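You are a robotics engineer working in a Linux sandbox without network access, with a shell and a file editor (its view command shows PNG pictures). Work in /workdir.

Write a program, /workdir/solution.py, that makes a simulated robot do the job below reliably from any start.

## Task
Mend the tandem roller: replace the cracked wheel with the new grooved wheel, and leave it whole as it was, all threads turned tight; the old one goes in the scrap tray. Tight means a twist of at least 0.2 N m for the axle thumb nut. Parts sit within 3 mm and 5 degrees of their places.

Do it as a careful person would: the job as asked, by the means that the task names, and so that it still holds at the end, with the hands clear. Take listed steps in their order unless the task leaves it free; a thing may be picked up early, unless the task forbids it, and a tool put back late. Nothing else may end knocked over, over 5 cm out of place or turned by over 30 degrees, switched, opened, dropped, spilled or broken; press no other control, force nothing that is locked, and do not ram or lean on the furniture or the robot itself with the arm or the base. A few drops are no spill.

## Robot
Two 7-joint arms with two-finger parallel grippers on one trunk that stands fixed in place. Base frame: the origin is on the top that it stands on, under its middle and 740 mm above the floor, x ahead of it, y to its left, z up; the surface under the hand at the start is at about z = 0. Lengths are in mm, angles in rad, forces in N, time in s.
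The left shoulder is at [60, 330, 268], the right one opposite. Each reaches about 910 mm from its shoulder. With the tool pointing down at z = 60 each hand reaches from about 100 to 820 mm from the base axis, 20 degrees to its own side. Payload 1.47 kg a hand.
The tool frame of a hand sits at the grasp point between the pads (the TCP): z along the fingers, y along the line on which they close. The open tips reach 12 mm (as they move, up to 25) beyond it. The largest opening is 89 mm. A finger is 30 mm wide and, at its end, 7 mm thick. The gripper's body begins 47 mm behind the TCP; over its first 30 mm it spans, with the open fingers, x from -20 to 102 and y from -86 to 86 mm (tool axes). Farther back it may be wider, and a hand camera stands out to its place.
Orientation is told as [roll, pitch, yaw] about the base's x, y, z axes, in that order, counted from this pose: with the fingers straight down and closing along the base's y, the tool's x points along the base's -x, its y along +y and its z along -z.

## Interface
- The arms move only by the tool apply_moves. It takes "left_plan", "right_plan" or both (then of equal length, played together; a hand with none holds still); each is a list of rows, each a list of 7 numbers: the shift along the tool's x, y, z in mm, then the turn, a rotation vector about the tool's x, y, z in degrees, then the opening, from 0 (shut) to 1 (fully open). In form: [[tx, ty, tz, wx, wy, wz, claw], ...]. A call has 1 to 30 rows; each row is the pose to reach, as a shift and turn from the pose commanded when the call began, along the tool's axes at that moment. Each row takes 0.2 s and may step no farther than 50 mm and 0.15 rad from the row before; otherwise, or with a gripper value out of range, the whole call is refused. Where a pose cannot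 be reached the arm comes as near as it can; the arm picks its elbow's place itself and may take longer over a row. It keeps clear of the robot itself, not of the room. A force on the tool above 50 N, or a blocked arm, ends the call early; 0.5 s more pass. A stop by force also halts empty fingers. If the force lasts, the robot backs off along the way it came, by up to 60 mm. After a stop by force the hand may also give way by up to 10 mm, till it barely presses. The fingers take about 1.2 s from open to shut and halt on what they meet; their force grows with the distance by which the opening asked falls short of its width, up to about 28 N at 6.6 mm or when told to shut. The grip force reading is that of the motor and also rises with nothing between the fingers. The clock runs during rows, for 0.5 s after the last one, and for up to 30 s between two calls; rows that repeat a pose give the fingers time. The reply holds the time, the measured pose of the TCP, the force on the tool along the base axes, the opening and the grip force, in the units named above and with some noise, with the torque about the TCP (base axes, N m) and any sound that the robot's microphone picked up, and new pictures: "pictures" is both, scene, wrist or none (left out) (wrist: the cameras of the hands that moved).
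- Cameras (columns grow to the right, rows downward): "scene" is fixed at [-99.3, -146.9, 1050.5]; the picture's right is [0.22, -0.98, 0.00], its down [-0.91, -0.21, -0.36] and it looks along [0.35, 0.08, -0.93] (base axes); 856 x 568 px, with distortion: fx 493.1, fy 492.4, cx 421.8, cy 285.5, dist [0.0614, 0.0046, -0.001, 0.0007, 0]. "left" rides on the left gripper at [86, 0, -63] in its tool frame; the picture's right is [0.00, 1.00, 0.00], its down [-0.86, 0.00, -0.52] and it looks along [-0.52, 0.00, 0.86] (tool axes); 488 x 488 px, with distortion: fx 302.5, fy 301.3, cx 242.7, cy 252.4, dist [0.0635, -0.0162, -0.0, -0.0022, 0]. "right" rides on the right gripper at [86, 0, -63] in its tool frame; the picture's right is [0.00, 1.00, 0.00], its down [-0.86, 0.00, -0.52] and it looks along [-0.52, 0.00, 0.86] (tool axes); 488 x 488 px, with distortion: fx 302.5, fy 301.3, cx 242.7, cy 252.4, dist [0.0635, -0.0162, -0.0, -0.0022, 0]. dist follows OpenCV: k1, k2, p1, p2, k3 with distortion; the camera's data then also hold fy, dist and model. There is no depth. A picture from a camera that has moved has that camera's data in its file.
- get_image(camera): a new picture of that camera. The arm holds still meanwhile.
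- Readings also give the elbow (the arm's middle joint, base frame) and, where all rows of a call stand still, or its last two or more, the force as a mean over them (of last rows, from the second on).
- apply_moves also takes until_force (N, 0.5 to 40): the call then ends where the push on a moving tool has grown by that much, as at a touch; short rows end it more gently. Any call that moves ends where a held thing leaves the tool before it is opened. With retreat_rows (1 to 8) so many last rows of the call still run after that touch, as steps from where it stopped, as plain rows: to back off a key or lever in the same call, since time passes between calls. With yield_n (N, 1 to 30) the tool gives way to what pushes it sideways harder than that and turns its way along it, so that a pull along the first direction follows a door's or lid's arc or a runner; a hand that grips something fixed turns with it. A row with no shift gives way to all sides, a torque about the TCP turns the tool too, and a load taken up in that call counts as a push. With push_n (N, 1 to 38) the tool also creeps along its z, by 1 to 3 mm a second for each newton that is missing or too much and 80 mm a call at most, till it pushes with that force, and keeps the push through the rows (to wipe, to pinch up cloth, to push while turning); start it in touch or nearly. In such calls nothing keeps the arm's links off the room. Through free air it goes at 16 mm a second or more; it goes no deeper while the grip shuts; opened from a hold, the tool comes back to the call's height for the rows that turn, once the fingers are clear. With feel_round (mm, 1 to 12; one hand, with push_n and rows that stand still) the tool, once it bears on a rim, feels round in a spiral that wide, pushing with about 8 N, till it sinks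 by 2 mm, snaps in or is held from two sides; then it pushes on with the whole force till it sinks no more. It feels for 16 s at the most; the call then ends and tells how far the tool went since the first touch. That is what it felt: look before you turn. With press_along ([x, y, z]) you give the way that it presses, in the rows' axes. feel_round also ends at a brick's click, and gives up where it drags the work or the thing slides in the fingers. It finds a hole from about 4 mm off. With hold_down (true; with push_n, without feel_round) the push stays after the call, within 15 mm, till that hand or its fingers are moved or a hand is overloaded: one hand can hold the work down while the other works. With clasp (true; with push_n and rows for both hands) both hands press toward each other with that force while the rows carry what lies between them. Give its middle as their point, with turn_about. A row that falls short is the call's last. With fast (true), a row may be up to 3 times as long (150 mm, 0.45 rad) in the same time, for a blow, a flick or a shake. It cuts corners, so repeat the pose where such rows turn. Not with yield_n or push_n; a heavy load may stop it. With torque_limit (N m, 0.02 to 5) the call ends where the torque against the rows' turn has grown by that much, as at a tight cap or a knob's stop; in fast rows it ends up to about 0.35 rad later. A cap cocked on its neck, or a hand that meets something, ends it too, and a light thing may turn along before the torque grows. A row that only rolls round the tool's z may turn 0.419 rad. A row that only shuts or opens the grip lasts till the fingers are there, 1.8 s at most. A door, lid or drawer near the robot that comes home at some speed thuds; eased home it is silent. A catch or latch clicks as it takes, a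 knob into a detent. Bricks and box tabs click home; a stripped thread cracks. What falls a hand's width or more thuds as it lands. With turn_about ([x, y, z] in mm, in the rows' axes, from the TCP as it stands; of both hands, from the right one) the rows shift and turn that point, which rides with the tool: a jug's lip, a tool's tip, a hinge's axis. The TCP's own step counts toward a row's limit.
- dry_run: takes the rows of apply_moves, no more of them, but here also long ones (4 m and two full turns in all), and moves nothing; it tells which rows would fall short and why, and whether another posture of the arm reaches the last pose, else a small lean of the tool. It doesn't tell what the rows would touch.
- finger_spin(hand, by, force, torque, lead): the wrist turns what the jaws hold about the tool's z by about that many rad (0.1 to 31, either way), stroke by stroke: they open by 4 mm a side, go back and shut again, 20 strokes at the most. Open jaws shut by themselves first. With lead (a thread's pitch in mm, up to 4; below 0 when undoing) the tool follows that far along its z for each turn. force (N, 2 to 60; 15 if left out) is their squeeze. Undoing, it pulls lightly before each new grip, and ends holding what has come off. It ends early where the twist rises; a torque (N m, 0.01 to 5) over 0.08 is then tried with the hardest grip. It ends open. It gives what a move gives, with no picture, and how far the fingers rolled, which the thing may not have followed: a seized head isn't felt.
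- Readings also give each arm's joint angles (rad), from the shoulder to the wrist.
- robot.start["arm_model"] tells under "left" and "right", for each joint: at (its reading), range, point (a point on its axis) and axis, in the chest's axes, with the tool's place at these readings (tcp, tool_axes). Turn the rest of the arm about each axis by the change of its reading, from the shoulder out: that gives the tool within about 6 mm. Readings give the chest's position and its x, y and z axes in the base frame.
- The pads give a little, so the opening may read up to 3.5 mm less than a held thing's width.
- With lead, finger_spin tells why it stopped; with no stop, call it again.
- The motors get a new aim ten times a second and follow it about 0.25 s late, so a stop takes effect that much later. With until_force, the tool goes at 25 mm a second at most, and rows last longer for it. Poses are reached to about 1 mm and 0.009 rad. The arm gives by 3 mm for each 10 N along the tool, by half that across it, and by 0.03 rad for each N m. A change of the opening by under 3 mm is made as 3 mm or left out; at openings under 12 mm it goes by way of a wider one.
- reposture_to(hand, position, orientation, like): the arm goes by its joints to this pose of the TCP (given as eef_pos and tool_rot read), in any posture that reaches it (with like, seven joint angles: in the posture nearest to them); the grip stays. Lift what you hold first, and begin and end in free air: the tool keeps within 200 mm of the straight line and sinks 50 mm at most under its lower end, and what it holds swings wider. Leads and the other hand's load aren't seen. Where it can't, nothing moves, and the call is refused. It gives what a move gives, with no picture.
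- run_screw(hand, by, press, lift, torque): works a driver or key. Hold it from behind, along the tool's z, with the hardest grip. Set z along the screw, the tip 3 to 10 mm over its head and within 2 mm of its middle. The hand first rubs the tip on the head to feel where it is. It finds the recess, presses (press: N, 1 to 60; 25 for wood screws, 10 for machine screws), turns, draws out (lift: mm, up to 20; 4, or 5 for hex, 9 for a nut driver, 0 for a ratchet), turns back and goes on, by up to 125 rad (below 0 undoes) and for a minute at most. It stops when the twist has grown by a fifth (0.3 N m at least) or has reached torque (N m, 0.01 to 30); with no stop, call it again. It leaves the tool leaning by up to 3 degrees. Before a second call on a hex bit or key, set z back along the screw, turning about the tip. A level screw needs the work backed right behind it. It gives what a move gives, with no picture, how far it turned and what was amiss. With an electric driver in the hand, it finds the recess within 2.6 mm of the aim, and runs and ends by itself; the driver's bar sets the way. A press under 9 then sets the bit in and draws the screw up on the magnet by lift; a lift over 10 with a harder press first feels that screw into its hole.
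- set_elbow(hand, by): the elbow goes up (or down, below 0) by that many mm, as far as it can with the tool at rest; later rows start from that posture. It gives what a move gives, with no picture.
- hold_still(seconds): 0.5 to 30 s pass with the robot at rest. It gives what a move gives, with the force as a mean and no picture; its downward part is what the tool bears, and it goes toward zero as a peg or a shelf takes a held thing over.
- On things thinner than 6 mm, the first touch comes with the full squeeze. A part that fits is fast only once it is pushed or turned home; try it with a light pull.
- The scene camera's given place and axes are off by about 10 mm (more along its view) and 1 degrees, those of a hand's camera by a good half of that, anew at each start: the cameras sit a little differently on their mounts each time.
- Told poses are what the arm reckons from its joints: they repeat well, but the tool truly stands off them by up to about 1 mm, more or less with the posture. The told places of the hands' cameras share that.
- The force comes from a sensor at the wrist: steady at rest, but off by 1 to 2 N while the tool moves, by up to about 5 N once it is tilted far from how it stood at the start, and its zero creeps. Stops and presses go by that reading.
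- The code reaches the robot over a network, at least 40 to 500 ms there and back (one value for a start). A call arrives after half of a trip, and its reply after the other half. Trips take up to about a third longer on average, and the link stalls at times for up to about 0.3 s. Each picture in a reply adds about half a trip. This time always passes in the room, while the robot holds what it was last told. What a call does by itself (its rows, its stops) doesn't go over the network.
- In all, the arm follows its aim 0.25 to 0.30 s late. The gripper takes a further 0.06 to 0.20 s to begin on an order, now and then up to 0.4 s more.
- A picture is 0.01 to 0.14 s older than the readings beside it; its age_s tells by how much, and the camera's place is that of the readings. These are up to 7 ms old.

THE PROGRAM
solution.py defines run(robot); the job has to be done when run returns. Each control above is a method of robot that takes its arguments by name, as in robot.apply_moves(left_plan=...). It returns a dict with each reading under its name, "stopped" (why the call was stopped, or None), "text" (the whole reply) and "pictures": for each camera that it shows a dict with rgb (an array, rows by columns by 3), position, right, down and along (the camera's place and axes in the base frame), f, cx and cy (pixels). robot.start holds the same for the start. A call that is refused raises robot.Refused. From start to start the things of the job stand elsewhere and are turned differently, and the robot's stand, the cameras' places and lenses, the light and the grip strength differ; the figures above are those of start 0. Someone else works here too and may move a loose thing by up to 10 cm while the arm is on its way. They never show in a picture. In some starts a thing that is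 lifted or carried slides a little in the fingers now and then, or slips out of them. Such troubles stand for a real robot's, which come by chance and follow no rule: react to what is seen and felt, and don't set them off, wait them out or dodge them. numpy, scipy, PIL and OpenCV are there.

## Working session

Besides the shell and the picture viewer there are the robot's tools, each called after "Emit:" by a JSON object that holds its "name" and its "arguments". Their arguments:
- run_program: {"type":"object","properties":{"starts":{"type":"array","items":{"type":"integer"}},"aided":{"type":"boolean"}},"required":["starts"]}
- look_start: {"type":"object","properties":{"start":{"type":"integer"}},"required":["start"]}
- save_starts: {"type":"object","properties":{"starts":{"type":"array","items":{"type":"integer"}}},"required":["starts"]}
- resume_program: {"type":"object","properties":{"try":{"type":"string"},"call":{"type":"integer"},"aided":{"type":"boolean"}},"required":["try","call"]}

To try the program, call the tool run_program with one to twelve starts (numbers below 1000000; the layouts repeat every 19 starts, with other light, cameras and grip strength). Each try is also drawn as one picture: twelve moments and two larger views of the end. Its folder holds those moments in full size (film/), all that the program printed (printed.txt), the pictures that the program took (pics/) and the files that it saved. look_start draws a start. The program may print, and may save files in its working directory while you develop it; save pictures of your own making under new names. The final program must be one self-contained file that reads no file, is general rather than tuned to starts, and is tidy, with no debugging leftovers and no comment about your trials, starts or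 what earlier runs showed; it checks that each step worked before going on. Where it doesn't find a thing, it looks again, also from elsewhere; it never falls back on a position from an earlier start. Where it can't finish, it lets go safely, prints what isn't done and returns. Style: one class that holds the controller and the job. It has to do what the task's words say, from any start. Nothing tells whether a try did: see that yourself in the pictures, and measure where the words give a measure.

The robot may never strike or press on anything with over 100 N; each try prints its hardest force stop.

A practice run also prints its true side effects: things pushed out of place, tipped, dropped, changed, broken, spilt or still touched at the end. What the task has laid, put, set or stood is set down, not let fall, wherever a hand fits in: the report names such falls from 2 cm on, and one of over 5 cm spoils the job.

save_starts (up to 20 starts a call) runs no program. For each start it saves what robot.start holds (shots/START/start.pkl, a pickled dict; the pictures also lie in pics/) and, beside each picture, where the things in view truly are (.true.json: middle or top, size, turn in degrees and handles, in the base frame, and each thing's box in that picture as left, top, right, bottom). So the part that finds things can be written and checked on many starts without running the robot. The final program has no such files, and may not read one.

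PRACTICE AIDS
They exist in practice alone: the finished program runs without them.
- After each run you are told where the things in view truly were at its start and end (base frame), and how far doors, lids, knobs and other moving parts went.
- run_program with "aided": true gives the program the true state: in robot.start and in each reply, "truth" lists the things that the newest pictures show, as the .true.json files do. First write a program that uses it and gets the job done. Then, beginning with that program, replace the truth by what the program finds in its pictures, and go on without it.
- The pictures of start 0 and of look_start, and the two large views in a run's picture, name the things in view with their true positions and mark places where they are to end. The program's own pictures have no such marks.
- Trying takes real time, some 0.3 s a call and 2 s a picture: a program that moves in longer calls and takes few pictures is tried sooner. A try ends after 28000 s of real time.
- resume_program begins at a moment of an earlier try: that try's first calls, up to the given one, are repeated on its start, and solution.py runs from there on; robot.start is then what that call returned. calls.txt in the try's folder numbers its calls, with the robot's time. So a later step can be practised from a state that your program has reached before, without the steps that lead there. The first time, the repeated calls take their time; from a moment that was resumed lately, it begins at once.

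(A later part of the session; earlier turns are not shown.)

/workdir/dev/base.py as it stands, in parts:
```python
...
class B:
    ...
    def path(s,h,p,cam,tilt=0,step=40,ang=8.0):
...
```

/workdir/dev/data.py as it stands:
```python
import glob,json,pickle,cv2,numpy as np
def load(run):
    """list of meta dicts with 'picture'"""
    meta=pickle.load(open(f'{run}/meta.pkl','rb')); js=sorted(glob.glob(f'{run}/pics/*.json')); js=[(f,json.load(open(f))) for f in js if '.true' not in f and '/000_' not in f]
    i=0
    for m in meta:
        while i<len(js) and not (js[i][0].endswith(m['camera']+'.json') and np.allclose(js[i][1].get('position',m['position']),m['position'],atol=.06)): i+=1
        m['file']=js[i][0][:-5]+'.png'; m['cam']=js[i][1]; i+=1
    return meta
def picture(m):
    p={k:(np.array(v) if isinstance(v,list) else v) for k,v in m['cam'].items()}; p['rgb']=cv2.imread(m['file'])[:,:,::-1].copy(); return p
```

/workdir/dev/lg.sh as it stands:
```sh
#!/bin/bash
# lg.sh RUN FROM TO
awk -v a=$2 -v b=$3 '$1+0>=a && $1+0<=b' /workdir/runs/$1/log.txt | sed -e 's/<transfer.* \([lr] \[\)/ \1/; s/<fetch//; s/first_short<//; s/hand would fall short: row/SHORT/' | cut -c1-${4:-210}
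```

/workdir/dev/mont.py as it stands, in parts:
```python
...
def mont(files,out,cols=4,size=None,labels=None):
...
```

Emit:
{"name": "run_program", "arguments": {"starts": [1,0,16,12,14,2,5,7], "aided": true}}

```text
start 1: the program ran to its end; ended at 514 s after 423 calls; force stops 0; side effects: none; picture: runs/021_start1/film.png
truly, at the start (base frame, mm): grooved wheel middle [679.0, 167.0, 7.0], turned 22.0 degrees; grooved wheel middle [511.0, 65.0, 13.0], turned 180.0 degrees; carriage cover middle [550.0, 57.0, 34.0], turned 180.0 degrees; axle thumb nut middle [589.0, 65.0, 45.0], turned 180.0 degrees; axle thumb nut middle [511.0, 65.0, 45.0], turned 180.0 degrees; cracked wheel middle [589.0, 65.0, 13.0], turned 180.0 degrees; scrap tray top [250.0, 80.0, 4.0], turned 180.0 degrees; scrap tray middle [250.0, 80.0, 15.0], turned 180.0 degrees; tandem roller carriage middle [550.0, 57.0, 24.0], turned 180.0 degrees; leaflet middle [667.0, -162.0, 133.0], turned -175.0 degrees
truly, at the end (base frame, mm): grooved wheel middle [679.0, 167.0, 7.0], turned 22.0 degrees; grooved wheel middle [510.0, 64.0, 13.0], turned 180.0 degrees; carriage cover middle [549.0, 56.0, 34.0], turned -180.0 degrees; axle thumb nut middle [548.0, 142.0, 8.0], turned -14.0 degrees; axle thumb nut middle [449.0, 144.0, 8.0], turned -161.0 degrees; cracked wheel middle [588.0, 64.0, 13.0], turned -180.0 degrees; scrap tray top [250.0, 80.0, 4.0], turned 180.0 degrees; tandem roller carriage middle [549.0, 56.0, 24.0], turned 180.0 degrees; scrap tray middle [250.0, 80.0, 15.0], turned 180.0 degrees; short offcut middle [304.0, -555.0, 422.0], turned -2.0 degrees; leaflet middle [667.0, -162.0, 133.0], turned -175.0 degrees
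Stopped: the cover: the hand cannot get at it. Not done: take off the nuts and the cover; lay the cracked wheel in the scrap tray; fit the new wheel and its spacer; put the cover on and turn the nuts tight; check the mended roller
D D 410:cover:the hand cannot get at it 413:cover:the hand cannot get at it 416:cover:the hand cannot get at it 419:cover:the hand cannot get at it 421:cover:the hand cannot get at it 423:cover:the hand cannot get at it

start 0: the program ran to its end; ended at 530 s after 394 calls; force stops 0; side effects: none; picture: runs/021_start0/film.png
truly, at the start (base frame, mm): grooved wheel middle [317.0, 239.0, 7.0], turned 117.0 degrees; grooved wheel middle [135.0, 61.0, 13.0], turned -90.0 degrees; carriage cover middle [143.0, 100.0, 34.0], turned -90.0 degrees; axle thumb nut middle [135.0, 139.0, 45.0], turned -90.0 degrees; axle thumb nut middle [135.0, 61.0, 45.0], turned -90.0 degrees; cracked wheel middle [135.0, 139.0, 13.0], turned -90.0 degrees; scrap tray top [120.0, -200.0, 4.0], turned -90.0 degrees; leaflet middle [494.0, 183.0, 133.0], turned -85.0 degrees; scrap tray middle [120.0, -200.0, 15.0], turned -90.0 degrees
truly, at the end (base frame, mm): spacer collar middle [-12.0, 286.0, 11.0], turned -85.0 degrees; grooved wheel middle [135.0, 62.0, 13.0], turned -91.0 degrees; spacer collar middle [135.0, 62.0, 25.0], turned -87.0 degrees; carriage cover middle [316.0, 99.0, 4.0], turned -90.0 degrees; axle thumb nut middle [235.0, 100.0, 8.0], turned -91.0 degrees; axle thumb nut middle [234.0, 1.0, 8.0], turned 74.0 degrees; cracked wheel middle [135.0, 140.0, 13.0], turned -89.0 degrees; scrap tray top [120.0, -200.0, 4.0], turned -90.0 degrees; tandem roller carriage middle [143.0, 101.0, 24.0], turned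 -90.0 degrees
Stopped: the spacer: the hand cannot get at it. Not done: lay the cracked wheel in the scrap tray; fit the new wheel and its spacer; put the cover on and turn the nuts tight; check the mended roller
D D D D 394:spacer:the hand cannot get at it 394:spacer:the hand cannot get at it 394:spacer:the hand cannot get at it 394:spacer:the hand cannot get at it 394:spacer:the hand cannot get at it 394:spacer:the hand cannot get at it

start 16: the program ran to its end; ended at 1615 s after 1049 calls; force stops 0; side effects: none; picture: runs/021_start16/film.png
truly, at the start (base frame, mm): grooved wheel middle [429.0, 26.0, 7.0], turned 86.0 degrees; grooved wheel middle [589.0, -65.0, 13.0], turned 0.0 degrees; carriage cover middle [550.0, -57.0, 34.0], turned 0.0 degrees; axle thumb nut middle [511.0, -65.0, 45.0], turned 0.0 degrees; axle thumb nut middle [589.0, -65.0, 45.0], turned 0.0 degrees; cracked wheel middle [511.0, -65.0, 13.0], turned 0.0 degrees; scrap tray top [850.0, -80.0, 4.0], turned 0.0 degrees; leaflet middle [610.0, 181.0, 133.0], turned -4.0 degrees; tandem roller carriage middle [550.0, -57.0, 24.0], turned 0.0 degrees
truly, at the end (base frame, mm): grooved wheel middle [510.0, -66.0, 13.0], turned -171.0 degrees; grooved wheel middle [588.0, -66.0, 13.0], turned 0.0 degrees; carriage cover middle [550.0, -57.0, 33.0], turned 0.0 degrees; axle thumb nut middle [510.0, -65.0, 45.0], turned 180.0 degrees; axle thumb nut middle [588.0, -65.0, 45.0], turned 76.0 degrees; cracked wheel middle [836.0, -82.0, 11.0], turned -21.0 degrees; scrap tray top [850.0, -80.0, 4.0], turned 0.0 degrees; short offcut middle [796.0, 555.0, 422.0], turned 178.0 degrees; short offcut middle [784.0, 620.0, 422.0], turned 179.0 degrees
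The roller is mended, and the cracked wheel lies in the scrap tray.
D D 316:thumb :it left the fingers 343:thumb :it left the fingers D D 510:spacer:the fingers met something on the w 531:spacer:the fingers met something on the w 550:spacer:the hand cannot get at it D D p p p p p p D D p tw0.30 tw0.35

start 12: the program ran to its end; ended at 846 s after 664 calls; force stops 0; side effects: none; picture: runs/021_start12/film.png
truly, at the start (base frame, mm): grooved wheel middle [143.0, -9.0, 7.0], turned 161.0 degrees; grooved wheel middle [489.0, -65.0, 13.0], turned 0.0 degrees; carriage cover middle [450.0, -57.0, 34.0], turned 0.0 degrees; axle thumb nut middle [411.0, -65.0, 45.0], turned 0.0 degrees; axle thumb nut middle [489.0, -65.0, 45.0], turned 0.0 degrees; cracked wheel middle [411.0, -65.0, 13.0], turned 0.0 degrees; scrap tray top [750.0, -80.0, 4.0], turned 0.0 degrees; leaflet middle [585.0, 208.0, 133.0], turned 19.0 degrees; tandem roller carriage middle [450.0, -57.0, 24.0], turned 0.0 degrees
truly, at the end (base frame, mm): grooved wheel middle [143.0, -9.0, 7.0], turned 161.0 degrees; spacer collar middle [411.0, -65.0, 25.0], turned 5.0 degrees; grooved wheel middle [489.0, -65.0, 13.0], turned 0.0 degrees; spacer collar middle [489.0, -65.0, 25.0], turned 4.0 degrees; carriage cover middle [589.0, -97.0, 23.0], turned 91.0 degrees; axle thumb nut middle [449.0, -157.0, 8.0], turned -171.0 degrees; axle thumb nut middle [368.0, -157.0, 8.0], turned 60.0 degrees; cracked wheel middle [411.0, -65.0, 13.0], turned -1.0 degrees; scrap tray top [750.0, -80.0, 4.0], turned 0.0 degrees; short offcut middle [696.0, 555.0, 422.0], turned 178.0 degrees; short offcut middle [684.0, 620.0, 422.0], turned 179.0 degrees; short offcut middle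 [696.0, 685.0, 422.0], turned -177.0 degrees; tandem roller carriage middle [450.0, -57.0, 24.0], turned 0.0 degrees; scrap tray middle [750.0, -80.0, 15.0], turned 0.0 degrees; leaflet middle [585.0, 208.0, 133.0], turned 19.0 degrees
Stopped: the cover: it is nowhere to be seen. Not done: take off the nuts and the cover; lay the cracked wheel in the scrap tray; fit the new wheel and its spacer; put the cover on and turn the nuts tight; check the mended roller
D D D 360:cover:the fingers did not close on it 398:cover:it is nowhere to be seen 446:cover:it is nowhere to be seen 494:cover:it is nowhere to be seen 592:cover:it is nowhere to be seen 628:cover:it is nowhere to be seen 664:cover:it is nowhere to be seen

start 14: the program ran to its end; ended at 833 s after 541 calls; force stops 0; side effects: tr collar0 on the floor; picture: runs/021_start14/film.png
truly, at the start (base frame, mm): grooved wheel middle [188.0, -94.0, 7.0], turned -79.0 degrees; grooved wheel middle [389.0, -65.0, 13.0], turned 0.0 degrees; carriage cover middle [350.0, -57.0, 34.0], turned 0.0 degrees; axle thumb nut middle [311.0, -65.0, 45.0], turned 0.0 degrees; axle thumb nut middle [389.0, -65.0, 45.0], turned 0.0 degrees; cracked wheel middle [311.0, -65.0, 13.0], turned 0.0 degrees; scrap tray top [650.0, -80.0, 4.0], turned 0.0 degrees; leaflet middle [481.0, 155.0, 133.0], turned 8.0 degrees; tandem roller carriage middle [350.0, -57.0, 24.0], turned 0.0 degrees; scrap tray middle [650.0, -80.0, 15.0], turned 0.0 degrees
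truly, at the end (base frame, mm): grooved wheel middle [188.0, -94.0, 7.0], turned -79.0 degrees; grooved wheel middle [389.0, -65.0, 13.0], turned 0.0 degrees; spacer collar middle [389.0, -65.0, 25.0], turned 0.0 degrees; carriage cover middle [350.0, -225.0, 4.0], turned 0.0 degrees; axle thumb nut middle [350.0, -145.0, 8.0], turned 85.0 degrees; axle thumb nut middle [270.0, -144.0, 8.0], turned -65.0 degrees; cracked wheel middle [311.0, -65.0, 13.0], turned 0.0 degrees; scrap tray top [650.0, -80.0, 4.0], turned 0.0 degrees; tandem roller carriage middle [350.0, -57.0, 24.0], turned 0.0 degrees; leaflet middle [481.0, 155.0, 133.0], turned 8.0 degrees; short offcut middle [596.0, 555.0, 422.0], turned 178.0 degrees; scrap tray middle [650.0, -80.0, 15.0], turned 0.0 degrees; short offcut middle [584.0, 620.0, 422.0], turned 179.0 degrees
Stopped: the spacer: the hand cannot get at it. Not done: lay the cracked wheel in the scrap tray; fit the new wheel and its spacer; put the cover on and turn the nuts tight; check the mended roller
D D D D D D 541:spacer:the hand cannot get at it 541:spacer:the hand cannot get at it 541:spacer:the hand cannot get at it 541:spacer:the hand cannot get at it 541:spacer:the hand cannot get at it 541:spacer:the hand cannot get at it

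start 2: the program ran to its end; ended at 946 s after 1100 calls; force stops 0; side effects: none; picture: runs/021_start2/film.png
truly, at the start (base frame, mm): grooved wheel middle [269.0, 237.0, 7.0], turned 64.0 degrees; grooved wheel middle [185.0, 61.0, 13.0], turned -90.0 degrees; carriage cover middle [193.0, 100.0, 34.0], turned -90.0 degrees; axle thumb nut middle [185.0, 139.0, 45.0], turned -90.0 degrees; axle thumb nut middle [185.0, 61.0, 45.0], turned -90.0 degrees; cracked wheel middle [185.0, 139.0, 13.0], turned -90.0 degrees; scrap tray top [170.0, -200.0, 4.0], turned -90.0 degrees; leaflet middle [517.0, 10.0, 133.0], turned -89.0 degrees; tandem roller carriage middle [193.0, 100.0, 24.0], turned -90.0 degrees; scrap tray middle [170.0, -200.0, 15.0], turned -90.0 degrees
truly, at the end (base frame, mm): grooved wheel middle [271.0, 246.0, 7.0], turned 60.0 degrees; spacer collar middle [184.0, 139.0, 25.0], turned -80.0 degrees; grooved wheel middle [184.0, 61.0, 13.0], turned -91.0 degrees; spacer collar middle [184.0, 61.0, 25.0], turned -91.0 degrees; carriage cover middle [241.0, 144.0, 8.0], turned -91.0 degrees; axle thumb nut middle [280.0, 102.0, 8.0], turned -73.0 degrees; axle thumb nut middle [326.0, 41.0, 8.0], turned -43.0 degrees; cracked wheel middle [184.0, 139.0, 13.0], turned -89.0 degrees; scrap tray top [170.0, -200.0, 4.0], turned -90.0 degrees; tandem roller carriage middle [192.0, 100.0, 24.0], turned -90.0 degrees; leaflet middle [517.0, 10.0, 133.0], turned -89.0 degrees; scrap tray middle [170.0, -200.0, 15.0], turned -90.0 degrees
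Stopped: the cover: the hand cannot get at it. Not done: take off the nuts and the cover; lay the cracked wheel in the scrap tray; fit the new wheel and its spacer; put the cover on and turn the nuts tight; check the mended roller
D D D 439:cover:the fingers did not close on it 518:cover:it is nowhere to be seen 595:cover:it is nowhere to be seen 672:cover:it is nowhere to be seen 766:cover:it is nowhere to be seen 869:cover:the fingers did not close on it 899:cover:the hand cannot get at it 974:cover:the hand cannot get at it 1005:cover:the hand cannot get at it 1036:cover:the hand cannot get at it 1067:cover:the hand cannot get at it 1098:cover:the hand cannot get at it

start 5: the program ran to its end; ended at 812 s after 479 calls; force stops 0; side effects: none; picture: runs/021_start5/film.png
truly, at the start (base frame, mm): grooved wheel middle [296.0, 436.0, 7.0], turned 127.0 degrees; grooved wheel middle [185.0, 211.0, 13.0], turned -90.0 degrees; carriage cover middle [193.0, 250.0, 34.0], turned -90.0 degrees; axle thumb nut middle [185.0, 289.0, 45.0], turned -90.0 degrees; axle thumb nut middle [185.0, 211.0, 45.0], turned -90.0 degrees; cracked wheel middle [185.0, 289.0, 13.0], turned -90.0 degrees; scrap tray top [170.0, -50.0, 4.0], turned -90.0 degrees; leaflet middle [523.0, 240.0, 133.0], turned -97.0 degrees; short offcut middle [805.0, 4.0, 422.0], turned 88.0 degrees; scrap tray middle [170.0, -50.0, 15.0], turned -90.0 degrees; short offcut middle [870.0, 16.0, 422.0], turned 89.0 degrees; tandem roller carriage middle [193.0, 250.0, 24.0], turned -90.0 degrees
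truly, at the end (base frame, mm): grooved wheel middle [296.0, 436.0, 7.0], turned 127.0 degrees; spacer collar middle [194.0, 181.0, 15.0], turned -72.0 degrees; grooved wheel middle [185.0, 210.0, 13.0], turned -90.0 degrees; spacer collar middle [184.0, 211.0, 25.0], turned -92.0 degrees; carriage cover middle [265.0, 91.0, 4.0], turned 180.0 degrees; axle thumb nut middle [266.0, 251.0, 8.0], turned -119.0 degrees; axle thumb nut middle [285.0, 170.0, 8.0], turned -71.0 degrees; cracked wheel middle [185.0, 289.0, 13.0], turned -90.0 degrees; scrap tray top [170.0, -50.0, 4.0], turned -90.0 degrees; tandem roller carriage middle [193.0, 249.0, 24.0], turned -90.0 degrees; scrap tray middle [170.0, -50.0, 15.0], turned -90.0 degrees; leaflet middle [523.0, 240.0, 133.0], turned -97.0 degrees
Stopped: the spacer: the hand cannot get at it. Not done: lay the cracked wheel in the scrap tray; fit the new wheel and its spacer; put the cover on and turn the nuts tight; check the mended roller
D D 400:cover:the hand cannot get at it D 479:spacer:the hand cannot get at it 479:spacer:the hand cannot get at it 479:spacer:the hand cannot get at it 479:spacer:the hand cannot get at it 479:spacer:the hand cannot get at it 479:spacer:the hand cannot get at it

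start 7: the program ran to its end; ended at 562 s after 354 calls; force stops 0; side effects: none; picture: runs/021_start7/film.png
truly, at the start (base frame, mm): grooved wheel middle [609.0, -55.0, 7.0], turned 27.0 degrees; grooved wheel middle [511.0, 65.0, 13.0], turned 180.0 degrees; carriage cover middle [550.0, 57.0, 34.0], turned 180.0 degrees; axle thumb nut middle [589.0, 65.0, 45.0], turned 180.0 degrees; axle thumb nut middle [511.0, 65.0, 45.0], turned 180.0 degrees; cracked wheel middle [589.0, 65.0, 13.0], turned 180.0 degrees; scrap tray top [250.0, 80.0, 4.0], turned 180.0 degrees; leaflet middle [674.0, -222.0, 133.0], turned -175.0 degrees; tandem roller carriage middle [550.0, 57.0, 24.0], turned 180.0 degrees; scrap tray middle [250.0, 80.0, 15.0], turned 180.0 degrees
truly, at the end (base frame, mm): grooved wheel middle [609.0, -55.0, 7.0], turned 27.0 degrees; grooved wheel middle [512.0, 66.0, 13.0], turned 180.0 degrees; carriage cover middle [551.0, 58.0, 34.0], turned -180.0 degrees; axle thumb nut middle [550.0, 145.0, 8.0], turned -95.0 degrees; axle thumb nut middle [471.0, 147.0, 8.0], turned 85.0 degrees; cracked wheel middle [590.0, 65.0, 13.0], turned 180.0 degrees; scrap tray top [250.0, 80.0, 4.0], turned 180.0 degrees; tandem roller carriage middle [551.0, 57.0, 24.0], turned 180.0 degrees; scrap tray middle [250.0, 80.0, 15.0], turned 180.0 degrees; short offcut middle [304.0, -555.0, 422.0], turned -2.0 degrees; leaflet middle [674.0, -222.0, 133.0], turned -175.0 degrees
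Stopped: the cover: the hand cannot get at it. Not done: take off the nuts and the cover; lay the cracked wheel in the scrap tray; fit the new wheel and its spacer; put the cover on and turn the nuts tight; check the mended roller
D D 342:cover:the hand cannot get at it 345:cover:the hand cannot get at it 348:cover:the hand cannot get at it 350:cover:the hand cannot get at it 352:cover:the hand cannot get at it 354:cover:the hand cannot get at it
```

```bash
cd /workdir; dev/lg.sh 021_start7 330 346 300 | sed -e 's/apply_ //; s/<step_with//g'; dev/lg.sh 021_start1 403 411 300| sed -e 's/apply_ //; s/<step_with//g'
```

```text
330 536.9 follow<settle<take l [472.4, 146.3, 27.7] yaw -69.0 lean 0.0 F [0.5, 0.1, 0.6] Tz 0.0 w 54.7 g 0.1 q [0.7, 0.7, -0.5, 1.7, -2.7, -0.8, 2.0]
331 538.1 follow<settle<take l [471.4, 146.3, 27.7] yaw -69.0 lean 0.0 F [0.5, 0.1, 0.6] Tz 0.0 w 54.7 g 0.1 q [0.7, 0.7, -0.5, 1.7, -2.7, -0.8, 2.0]
332 539.7 jaws<close_on<take l [471.0, 147.1, 27.4] yaw -69.0 lean 0.0 F [0.1, -0.2, 0.8] Tz 0.0 w 26.9 g 22.9 q [0.7, 0.7, -0.5, 1.7, -2.7, -0.8, 2.0]
332 539.7 ## hold thumb nut
332 539.7    truth axle th[471.0, 147.0, 8.0]y106.0t0
333 544.4 feel<take l [471.3, 146.6, 84.3] yaw -69.0 lean 0.1 F [0.2, 0.0, 0.0] Tz 0.0 w 26.9 g 23.0 q [0.8, 0.7, -0.6, 1.7, -2.7, -0.9, 2.0]
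334 544.4 dry route<choose<park
335 544.4 dry route<travel<lay
336 546.7 follow<travel<lay<park l [471.4, 146.8, 72.4] yaw -90.3 lean 0.2 F [0.3, 0.1, -0.1] Tz 0.0 w 26.9 g 23.3 q [0.7, 0.7, -0.5, 1.7, -2.8, -0.9, 1.7]
337 549.3 feel<lay<park l [470.2, 146.2, 38.7] yaw -89.7 lean 0.6 F [0.3, 0.2, 0.0] Tz 0.01 w 26.9 g 22.9 q [0.7, 0.7, -0.4, 1.7, -2.8, -0.9, 1.7]
338 551.8 feel<lay<park l [470.6, 146.9, 27.6] yaw -89.7 lean 0.0 F [0.1, 0.1, 0.7] Tz 0.0 w 26.9 g 22.8 q [0.7, 0.7, -0.4, 1.7, -2.7, -0.8, 1.7] stopped in row 8 (left hand): the force on the tool changed by as much as was asked; the commanded pose now lies on the row's line, as fa
339 553.3 jaws<let_go<lay<park l [470.6, 146.9, 27.5] yaw -89.7 lean 0.0 F [0.2, 0.0, 0.3] Tz 0.0 w 38.8 g 0.2 q [0.7, 0.7, -0.4, 1.7, -2.7, -0.8, 1.7]
340 554.7 follow<let_go<lay<park l [470.7, 146.3, 72.7] yaw -89.7 lean 0.0 F [0.1, 0.0, 0.3] Tz 0.0 w 38.8 g 0.0 q [0.8, 0.7, -0.5, 1.7, -2.7, -0.9, 1.7]
341 554.7 dry route<choose<square_grasp left SHORT 12, 13, 14 (row 12: joint 6, 7 at its end (1 is at the shoulder); short by 7.0 mm and 0.07 rad; another posture of the arm reaches the last pose)
342 554.7 dry route<choose<square_grasp left SHORT 14, 15, 16 (row 14: joint 6, 7 at its end (1 is at the shoulder); short by 18.0 mm and 0.017 rad; another posture of the arm reaches the last pose)
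342 554.7 ## TROUBLE cover the hand cannot get at it
343 557.2 feel<back_off l [470.8, 146.5, 89.6] yaw -90.0 lean 0.0 F [0.2, 0.1, 0.2] Tz 0.0 w 58.8 g 0.0 q [0.8, 0.6, -0.6, 1.7, -2.7, -1.0, 1.7]
344 557.2 dry route<choose<square_grasp left SHORT 13, 14, 15 (row 13: joint 6, 7 at its end (1 is at the shoulder); short by 7.0 mm and 0.087 rad; another posture of the arm reaches the last pose)
345 557.2 dry route<choose<square_grasp left SHORT 14, 15, 16 (row 14: joint 6, 7 at its end (1 is at the shoulder); short by 19.0 mm and 0.017 rad; another posture of the arm reaches the last pose)
345 557.2 ## TROUBLE cover the hand cannot get at it
346 558.9 feel<back_off l [470.6, 146.6, 90.3] yaw -90.0 lean 0.0 F [0.4, 0.3, 0.5] Tz 0.0 w 58.8 g 0.0 q [0.8, 0.6, -0.6, 1.7, -2.7, -1.0, 1.7]
403 501.1 dry route<travel<lay
404 502.4 follow<travel<lay<park l [448.0, 144.2, 72.6] yaw -59.6 lean 0.1 F [-0.2, -0.6, -0.5] Tz 0.01 w 26.4 g 28.1 q [0.9, 0.6, -0.6, 1.8, -2.7, -0.9, 2.2]
405 504.8 feel<lay<park l [447.8, 143.7, 40.1] yaw -60.0 lean 0.1 F [-0.2, -0.4, -0.6] Tz 0.02 w 26.4 g 28.0 q [0.8, 0.7, -0.6, 1.8, -2.7, -0.8, 2.1]
406 507.1 feel<lay<park l [447.8, 144.2, 28.1] yaw -60.0 lean 0.1 F [-0.6, -0.5, 0.5] Tz 0.02 w 26.4 g 27.8 q [0.8, 0.7, -0.6, 1.8, -2.7, -0.8, 2.1] stopped in row 9 (left hand): the force on the tool changed by as much as was asked; the commanded pose now lies on the row's line, as
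407 508.3 jaws<let_go<lay<park l [447.8, 144.2, 28.1] yaw -60.0 lean 0.1 F [-0.2, -0.3, 0.0] Tz 0.02 w 38.3 g 0.0 q [0.8, 0.7, -0.6, 1.8, -2.7, -0.8, 2.1]
408 509.5 follow<let_go<lay<park l [448.0, 144.3, 73.1] yaw -60.0 lean 0.2 F [-0.2, -0.3, -0.2] Tz 0.02 w 38.3 g 0.0 q [0.9, 0.6, -0.6, 1.8, -2.7, -0.9, 2.2]
409 509.5 dry route<choose<square_grasp left SHORT 8, 9, 10 (row 8: joint 6, 7 at its end (1 is at the shoulder); short by 8.0 mm and 0.052 rad; another posture of the arm reaches the last pose)
410 509.5 dry route<choose<square_grasp left SHORT 22, 23, 24 (row 22: joint 6, 7 at its end (1 is at the shoulder); short by 18.0 mm and 0.017 rad; another posture of the arm reaches the last pose)
410 509.5 ## TROUBLE cover the hand cannot get at it
411 511.3 feel<back_off l [447.5, 143.9, 89.8] yaw -60.0 lean 0.2 F [-0.2, -0.3, -0.4] Tz 0.02 w 58.4 g 0.1 q [0.9, 0.6, -0.6, 1.8, -2.7, -0.9, 2.2]
```

```bash
cd /workdir && for a in 12:325:450 2:395:975 5:370:480 0:360:395 14:480:541 16:470:575; do IFS=: read s f t <<<$a; echo == $s; grep "##" runs/021_start$s/log.txt | awk -v f=$f -v t=$t '$1>=f && $1<=t' | uniq -f2 | cut -d' ' -f1,4- | cut -c1-120; done
```

```text
== 12
326 spot brass <367.2 -155.8 -0.6 y-0.6 l3.2> 1.79 417
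326 located astray <367.2 -155.8 0.0 y-0.6 l0.0>
330 on roller dark <451.0 -56.1 29.0 y0.5 l0.0> 0.98
334 hold cover
338 DROP cover <-17.2 3.8 85.0 y-0.3 l2.5>
352 spot dark <430.7 -57.3 39.8 y-0.0 l59.3> 1.09 1211
352 located astray <430.7 -57.3 39.8 y-0.0 l59.3>
353 odd [<433.7 -47.4 61.9 y-0.0 l20.0>] 55.21 42.64
360 TROUBLE cover the fingers did not close on it
374 spot dark <449.8 -54.1 36.4 y-166.0 l153.7> 0.50 864
386 spot dark <425.8 -52.8 55.5 y0.4 l80.2> 0.47 955
398 spot dark <421.5 -45.0 36.6 y177.0 l87.6> 0.54 802
398 TROUBLE cover it is nowhere to be seen
410 spot dark <443.4 -46.0 25.5 y-4.5 l121.1> 0.51 874
422 spot dark <424.4 -52.7 54.1 y4.0 l80.5> 0.45 957
434 spot dark <417.0 -54.4 44.4 y179.4 l90.5> 0.62 771
446 spot dark <400.2 -52.1 41.8 y-0.1 l74.9> 0.62 527
446 TROUBLE cover it is nowhere to be seen
== 2
402 spot brass <327.1 41.5 -0.6 y-0.4 l2.5> 1.80 630
402 located astray <327.1 41.5 0.0 y-0.4 l0.0>
406 on roller dark <194.7 100.8 29.0 y-89.9 l0.0> 0.98
409 hold cover
414 DROP cover <-5.8 1.3 85.0 y-0.2 l7.1>
432 spot dark <199.1 110.4 46.6 y90.7 l130.1> 1.25 1724
432 located astray <192.6 110.3 41.1 y-89.9 l49.9>
433 odd [<202.0 107.4 60.9 y-89.9 l20.0>] 58.23 31.94
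439 TROUBLE cover the fingers did not close on it
458 spot dark <204.6 97.7 35.6 y89.7 l21.3> 0.60 1199
480 spot dark <204.6 100.3 8.5 y-27.3 l179.1> 0.31 1180
518 TROUBLE cover it is nowhere to be seen
535 spot dark <205.7 103.3 31.7 y-89.2 l71.8> 0.49 1195
557 spot dark <200.7 100.7 14.1 y-73.2 l165.8> 0.32 1211
595 TROUBLE cover it is nowhere to be seen
612 spot dark <205.2 101.3 32.7 y-88.6 l72.7> 0.48 1203
634 spot dark <197.8 112.0 46.4 y-62.1 l76.9> 0.49 1176
672 TROUBLE cover it is nowhere to be seen
689 spot dark <204.5 102.1 35.3 y89.0 l23.4> 0.62 1206
711 spot dark <194.9 100.5 28.8 y81.2 l166.4> 0.70 1190
728 spot dark <207.9 96.3 45.0 y89.7 l54.9> 0.58 673
766 TROUBLE cover it is nowhere to be seen
783 spot dark <205.5 103.0 31.4 y-88.6 l72.6> 0.47 1212
805 spot dark <196.5 92.4 18.8 y-90.3 l8.8> 0.60 1203
822 spot dark <215.3 105.8 50.8 y-90.3 l127.6> 0.65 660
860 located astray <208.6 105.8 45.6 y91.0 l52.4>
863 odd [<223.3 102.9 61.7 y-89.0 l40.0>] 60.79 16.42
869 TROUBLE cover the fingers did not close on it
893 spot dark <234.3 112.0 21.5 y-89.2 l135.0> 1.08 895
893 located astray <228.2 112.0 15.5 y90.3 l45.0>
894 odd [<198.7 120.7 56.5 y-105.0 l0.0>, <211.2 117.4 56.5 y-105.0 l0.0>, <223.8 114.0 56.5 y-105.0 l0.0>, <236.4 110.6
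899 TROUBLE cover the hand cannot get at it
923 spot dark <243.4 107.4 19.2 y-90.2 l151.4> 0.77 1245
945 spot dark <241.3 111.1 13.9 y-83.7 l164.5> 1.15 1867
966 spot dark <241.3 110.8 11.6 y-89.4 l170.1> 1.31 763
966 located astray <239.8 110.8 3.3 y90.5 l9.9>
969 odd [<265.3 18.3 27.5 y-165.0 l0.0>, <261.9 30.8 27.5 y-165.0 l0.0>, <258.6 43.4 27.5 y-165.0 l0.0>, <255.2 56.0 27.
974 TROUBLE cover the hand cannot get at it
== 5
372 DROP cover <-45.1 25.0 85.0 y-179.8 l7.6>
390 spot dark <214.3 293.4 37.3 y145.5 l179.3> 1.63 1820
390 located astray <214.2 293.3 28.8 y-88.1 l0.7>
395 odd [<257.9 217.7 43.5 y30.0 l0.0>, <251.4 229.0 43.5 y30.0 l0.0>, <244.9 240.2 43.5 y30.0 l0.0>, <238.4 251.5 43.5 
400 TROUBLE cover the hand cannot get at it
416 spot dark <214.3 296.7 37.6 y161.5 l179.8> 1.74 1750
416 located astray <214.2 296.7 29.1 y-107.4 l0.2>
418 odd [<217.0 305.3 53.2 y72.6 l0.2>] 60.00 2.84
428 hold cover
448 spot dark <265.5 90.9 -0.7 y179.9 l0.6> 1.86 1044
448 located astray <265.5 90.9 0.0 y179.9 l0.0>
453 wheels [0.949999988079071, 0.0] [0.05000000074505806, 1.0]
457 on roller orange <185.1 288.9 20.0 y-89.9 l0.0> 0.70
461 hold spacer
465 DROP spacer <59.3 18.9 87.2 y90.0 l5.7>
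479 spot orange <195.4 177.6 18.2 y-71.8 l121.5> 1.31 572
479 located astray <193.6 185.1 13.5 y-81.5 l58.5>
479 TROUBLE spacer the hand cannot get at it
479 FAILED the spacer: the hand cannot get at it
== 0
366 spot orange <135.5 63.2 20.1 y130.7 l175.6> 0.71 37
379 spot orange <135.9 63.2 17.4 y-131.6 l108.4> 0.66 224
394 spot orange <-7.0 287.4 9.9 y19.9 l85.6> 0.49 5
394 located astray <129.8 57.2 14.6 y-139.1 l71.6>
394 TROUBLE spacer the hand cannot get at it
394 FAILED the spacer: the hand cannot get at it
== 14
491 spot orange <388.7 -64.8 17.7 y98.9 l109.1> 0.65 229
504 spot orange <387.6 -63.2 36.9 y85.3 l146.3> 0.70 49
516 spot orange <388.8 -63.4 17.7 y9.1 l110.0> 0.62 225
529 spot orange <387.2 -64.3 38.0 y19.5 l176.6> 0.60 3
541 spot orange <387.5 -63.8 17.4 y-32.1 l108.5> 0.69 242
541 located astray <395.0 -68.0 14.5 y-26.6 l71.5>
541 TROUBLE spacer the hand cannot get at it
541 FAILED the spacer: the hand cannot get at it
== 16
473 spot dark <569.6 -225.6 7.8 y127.5 l179.8> 1.79 986
473 located astray <569.6 -225.6 0.0 y0.5 l0.0>
477 wheels [0.9399999976158142, 0.0] [0.05000000074505806, 1.0]
481 on roller orange <510.6 -65.3 20.0 y0.2 l0.0> 0.73
485 hold spacer
489 DROP spacer <-8.2 0.8 87.2 y-90.0 l2.2>
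503 spot orange <548.2 -64.5 16.2 y-173.8 l90.5> 1.10 502
503 located astray <557.1 -63.8 16.1 y-177.0 l89.5>
504 odd [<542.1 -65.0 36.3 y4.6 l40.0>] 28.99 25.90
510 TROUBLE spacer the fingers met something on the way down
523 spot orange <557.4 -63.7 16.1 y1.9 l92.3> 1.06 490
523 located astray <548.4 -64.2 15.7 y4.4 l87.7>
524 odd [<556.9 -63.8 36.1 y3.1 l20.0>] 26.99 34.82
531 TROUBLE spacer the fingers met something on the way down
544 spot orange <548.2 -64.2 16.1 y-173.7 l88.8> 1.06 493
544 located astray <548.2 -64.2 16.1 y-173.7 l88.8>
545 odd [<552.7 -88.2 47.5 y0.0 l0.0>, <552.7 -75.2 47.5 y0.0 l0.0>, <552.7 -62.2 47.5 y0.0 l0.0>, <552.7 -49.2 47.5 y0.
550 TROUBLE spacer the hand cannot get at it
564 spot orange <548.9 -73.6 16.0 y177.6 l92.3> 1.15 474
564 located astray <557.8 -73.1 15.7 y-171.6 l87.7>
565 odd [<542.8 -73.9 37.4 y3.0 l40.0>] 35.90 12.09
571 hold spacer
```

```bash
cd /workdir && python3 - <<'EOF'
import sys; sys.path.insert(0,'dev')
from data import *; from mont import mont
A=[];L=[]
for run,ns in (('021_start12',(352,374)),('021_start2',(432,966))):
    meta=load('runs/'+run)
    for n in ns:
        i=[k for k,x in enumerate(meta) if x['n']==n][0]
        for x in meta[i-x0:i+1] if (x0:=meta[i]['spot']['n']-1)>=0 else []:
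            T=[(t['centre'],t['tilt']) for t in x['truth'] or [] if t['name']=='carriage cover']
            A.append(cv2.resize(cv2.imread(x['file']),(250,250),interpolation=cv2.INTER_AREA)); L.append(f"{run[9:]} {x['n']}"); print(run,x['n'],T)
mont(A,'v/a.png',6,None,L)
EOF
```

```text
021_start12 344 [([431.0, -53.0, 41.0], 58)]
021_start12 348 [([431.0, -53.0, 41.0], 58)]
021_start12 352 [([431.0, -53.0, 41.0], 58)]
021_start12 366 [([429.0, -51.0, 43.0], 90)]
021_start12 370 [([429.0, -51.0, 43.0], 90)]
021_start12 374 [([429.0, -51.0, 43.0], 90)]Traceback (most recent call last):
  File "<stdin>", line 5, in <module>
  File "/workdir/dev/data.py", line 8, in load
    m['file']=js[i][0][:-5]+'.png'; m['cam']=js[i][1]; i+=1
              ~~^^^
IndexError: list index out of range
```

View /workdir/v/a.png

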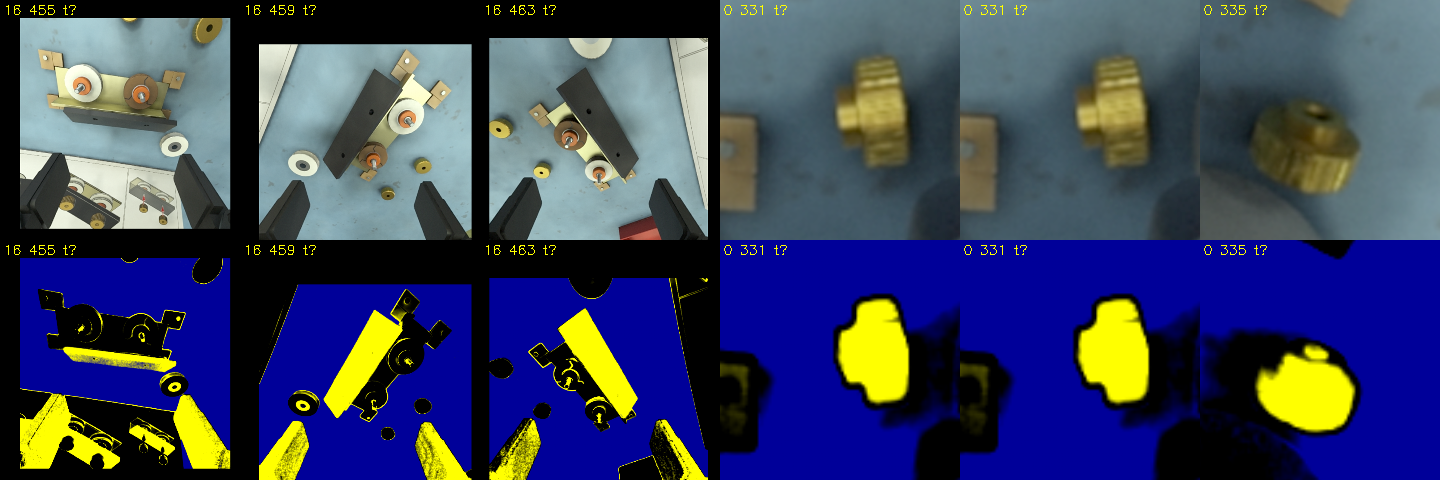

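```bash
cd /workdir && ls && wc -l src/*.py dev/drive.py dev/hook.py && cat mk.sh && cat src/a_head.py src/b_class.py
```

```text
dev
mk.sh
pics
runs
shots
solution.py
src
start0
v
  186 src/a_head.py
   27 src/b_class.py
  232 src/c_motion.py
  235 src/d_vision.py
  780 src/e_job.py
   45 dev/drive.py
   45 dev/hook.py
 1550 total
#!/bin/bash
cd /workdir; cat src/a_head.py src/b_class.py src/c_motion.py src/d_vision.py src/e_job.py dev/hook.py dev/drive.py > solution.py; python3 -c "import solution" && wc -l solution.py
"""Mend the tandem roller: swap its cracked wheel for the new one.

Lengths are in mm, angles in degrees, and poses are 4 x 4 matrices in the base frame.
A part's frame sits in the middle of its underside. The roller's frame sits on the bench
midway between its studs, with x along them and y toward its back wall. A hand's frame sits
at the TCP, with x toward its camera and z up the wrist.
"""
import re
from contextlib import suppress
from types import SimpleNamespace

import cv2
import numpy as np
from numpy.linalg import inv, norm
from scipy.optimize import least_squares
from scipy.spatial.transform import Rotation

HANDS = ('left', 'right')
FLIP = np.diag([1.0, -1.0, -1.0, 1.0])      # between a hand's frame and its tool frame
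FULL_OPENING = 88.9
WRIST_LIMIT = 146                           # roll either way from "camera away from the shoulder"
REACH = (180, 705)                          # of an upright hand, from its shoulder
HAND_LENGTH = 330                           # from the wrist joint to the TCP
PITCH_RANGE = (-28, 65)                     # how far a hand near the bench tips its camera up
OPEN_X = 330                                # this far ahead a hand turns clear of the robot

STUD_X = 39
STUD_TOP = 48.5
COVER_Y = 8                                 # the cover's middle lies behind the studs
THREAD_START = 43                           # height of a nut's underside where the thread takes
TRAY_FLOOR = 4
LEAD = 1.0                                  # of the threads, for each turn
TIGHT = 0.2                                 # N m
BENCH_TONE = np.float32([-0.25, 0.04, 4.85])    # logs of red / green, blue / green and green


def pose(x=0.0, y=0.0, z=0.0, yaw=0.0):
    """An upright pose, or an array of them if the arguments are arrays."""
    x, y, z, yaw = np.broadcast_arrays(x, y, z, np.radians(yaw))
    out = np.zeros(x.shape + (4, 4))
    out[..., 0, 0] = out[..., 1, 1] = np.cos(yaw)
    out[..., 1, 0] = np.sin(yaw)
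    out[..., 0, 1] = -np.sin(yaw)
    out[..., 2, 2] = out[..., 3, 3] = 1
    out[..., :3, 3] = np.stack([x, y, z], -1)
    return out


def motion(steps):
    """Poses from rows of three shifts and a rotation vector."""
    steps = np.asarray(steps, float)
    out = pose(steps[..., 0], steps[..., 1], steps[..., 2])
    out[..., :3, :3] = Rotation.from_rotvec(steps[..., 3:], degrees=True).as_matrix()
    return out


def steps_of(poses):
    """Rows of three shifts and a rotation vector from poses."""
    turns = Rotation.from_matrix(poses[..., :3, :3]).as_rotvec(degrees=True)
    return np.concatenate([poses[..., :3, 3], turns], -1)


def placed(poses, points):
    """Points given in a frame, as they lie once that frame has these poses."""
    return points @ np.swapaxes(poses[..., :3, :3], -1, -2) + poses[..., None, :3, 3]


def raised(frame, by):
    return pose(z=by) @ frame


def apart(one, other):
    """The level distance between poses."""
    return norm(one[..., :2, 3] - other[..., :2, 3], axis=-1)


def wrap(angle):
    return (angle + 180) % 360 - 180


def yaw_and_lean(frame):
    """Split an orientation into a turn about the vertical and the lean that follows it."""
    axis = np.cross([0, 0, 1], frame[:3, 2])
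    lean = axis / max(norm(axis), 1e-9) * np.degrees(np.arctan2(norm(axis), frame[2, 2]))
    upright = motion([0, 0, 0, *-lean]) @ frame
    return np.degrees(np.arctan2(upright[1, 0], upright[0, 0])), lean


def yaw_of(frame):
    return yaw_and_lean(frame)[0]


def tilt_of(frame):
    return np.degrees(np.arccos(np.clip(frame[..., 2, 2], -1, 1)))


def pitched(angle):
    """A hand's own turn that tips its camera up."""
    return motion([0, 0, 0, 0, -angle, 0])


def levelling(up):
    """The pitch that turns a direction in the hand's frame straight up."""
    return wrap(np.degrees(np.arctan2(up[..., 0], up[..., 2])) - 45) + 45


def tip_depth(opening):
    """How far the fingers reach beyond the TCP."""
    return np.interp(opening, (27, 49, 62, 75, 89), (25, 22.4, 20, 17, 12))


def leaning(frame, lean):
    """The pose tipped about its own origin by a rotation vector in base axes."""
    return motion([*frame[:3, 3], *lean]) @ pose(*-frame[:3, 3]) @ frame


def ramp(values, zero, one):
    return np.clip((values - zero) / (one - zero), 0, 1)


def circle(radius, count=32):
    """Points round a level circle and their outward normals."""
    angles = np.linspace(0, 2 * np.pi, count, endpoint=False)
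    normals = np.stack([np.cos(angles), np.sin(angles), 0 * angles], 1)
    return radius * normals, normals


def ring(radius, x=0.0, y=0.0, z=0.0):
    points, normals = circle(radius, 24)
    return points + [x, y, z], normals


def rectangle(length, width, count=10):
    """Points round a level rectangle and their outward normals."""
    along = np.linspace(-0.9, 0.9, count)
    sides = [((x, y, 0), (x - y * t, y + x * t, 0))
             for x, y in ((1, 0), (0, 1), (-1, 0), (0, -1)) for t in along]
    normals, points = np.array(sides).transpose(1, 0, 2)
    return points * [length / 2, width / 2, 0], normals


def prism(outline, height, colour, bores=(), foot=0, **more):
    """An upright shape: its lower and upper outline, its body and the rims on its two faces."""
    points, normals = outline
    up = np.array([0, 0, height])
    rims = np.hstack([outline] + [ring(radius, x, y) for x, y, radius in bores])
    return SimpleNamespace(points=np.vstack([points + [0, 0, foot], points + up]),
                           normals=np.vstack([normals, normals]),
                           body=np.vstack([points, points + up]),
                           top=(rims[0] + up, rims[1]), underside=rims,
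                           height=height, width=2 * points[:, 1].max(), colour=colour, **more)


def sheet(length, width, slope):
    """A sheet that leans back from its foot, as a shape without thickness."""
    points, normals = rectangle(length, width, 14)
    tip = motion([0, 0, 0, slope, 0, 0])
    return SimpleNamespace(points=np.tile(placed(tip, points + [0, width / 2, 0]), (2, 1)),
                           normals=np.tile(placed(tip, normals), (2, 1)), colour='white')


# grasp: height of the TCP over a part's underside; band: the heights that the pads can hold;
# yaws: the turns that make a difference
WHEEL_BORES = [(0, 0, 11), (0, 0, 5)]
NUT = prism(circle(13.5), 16, 'brass', [(0, 0, 3)], foot=10, grasp=27.5, band=(6.5, 15.5), yaws=[0])
NUT.underside = np.hstack([ring(13.5, z=6.5), ring(3.3)])           # its head stands on a boss
NUT.body = np.vstack([ring(7)[0], ring(13.5, z=6.5)[0], ring(13.5, z=16)[0]])
SPACER = prism(circle(11), 9, 'orange', [(0, 0, 5.2)], grasp=27.2, band=(0, 9), yaws=[0])
NEW_WHEEL = prism(circle(24), 14, 'white', WHEEL_BORES, grasp=24.5, band=(0, 14), yaws=[0])
OLD_WHEEL = prism(circle(24), 14, 'brown', WHEEL_BORES, grasp=24.5, band=(0, 14), yaws=[0])
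COVER = prism(rectangle(160, 46), 8.5, 'dark', [(x, -COVER_Y, 3.3) for x in (-STUD_X, STUD_X)],
              grasp=25, band=(0, 8.5), yaws=range(0, 180, 6))
TRAY = prism(rectangle(130, 100), 30, 'red', yaws=range(0, 180, 10))
LEAFLET = sheet(420, 297, 63)
WHEEL_Z, SPACER_Z, COVER_Z, NUT_Z = 6, 20, 29, 37
SEARCH = np.vstack([np.zeros((2, 3)), circle(1.3, 6)[0], circle(2.6, 10)[0]])   # round a stud

# Solids as x, y, half length, half width, height, corner radius and steepness from the front
CARRIAGE_SOLIDS = [(0, COVER_Y, 80, 23, WHEEL_Z, 0, 99), (0, 29, 80, 2, COVER_Z, 0, 99),
                   *[(x, 0, 4, 4, STUD_TOP, 4, 99) for x in (-STUD_X, STUD_X)],
                   *[(x, y, 15, 11.5, 13, 0, 99) for x in (-80.5, 80.5) for y in (-20, 37)]]
TRAY_SOLIDS = [(0, 0, 65, 50, TRAY_FLOOR - 2, 0, 99),
               *[(x, 0, 3, 50, 30, 0, 99) for x in (-62.5, 62.5)],
               *[(0, y, 65, 3, 30, 0, 99) for y in (-47.5, 47.5)]]
LEAFLET_SOLIDS = [(0, 97, 212, 97, 267, 0, 2)]


class RollerMender:
    """Finds the things, takes the roller apart, swaps the wheel and builds it up again."""

    def __init__(self, robot):
        self.robot = robot
        self.state = robot.start
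        self.shoulder = {hand: np.add(robot.start['arm_model'][hand]['point'][0],
                                      robot.start['chest position'])[:2] for hand in HANDS}
        self.columns = [np.zeros(2), *self.shoulder.values()]       # the trunk and the arms' feet
        self.opening = dict.fromkeys(HANDS, FULL_OPENING)
        self.hand = self.main_hand = HANDS[0]
        self.load = self.grip = None        # the part in the hand, and its pose there
        self.grip_width = 0
        self.sure = True                    # whether that pose can be trusted
        self.mount = {}                     # how a camera sits off its told pose
        self.bench_tone = {}
        self.random = np.random.default_rng(0)
        self.roller = self.leaflet = self.tray = None
        self.overview = []
        self.parts = []
        self.new_wheel = self.cover = None
        self.nuts = self.spacers = self.wheels = ()     # one of each for each stud
        self.stud = None                    # the one with the cracked wheel
        self.cover_yaws = np.array([0, 180])    # of the hand on the cover, that work at the roller
        self.taken = []                     # places on the bench that turned out not to be free
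```

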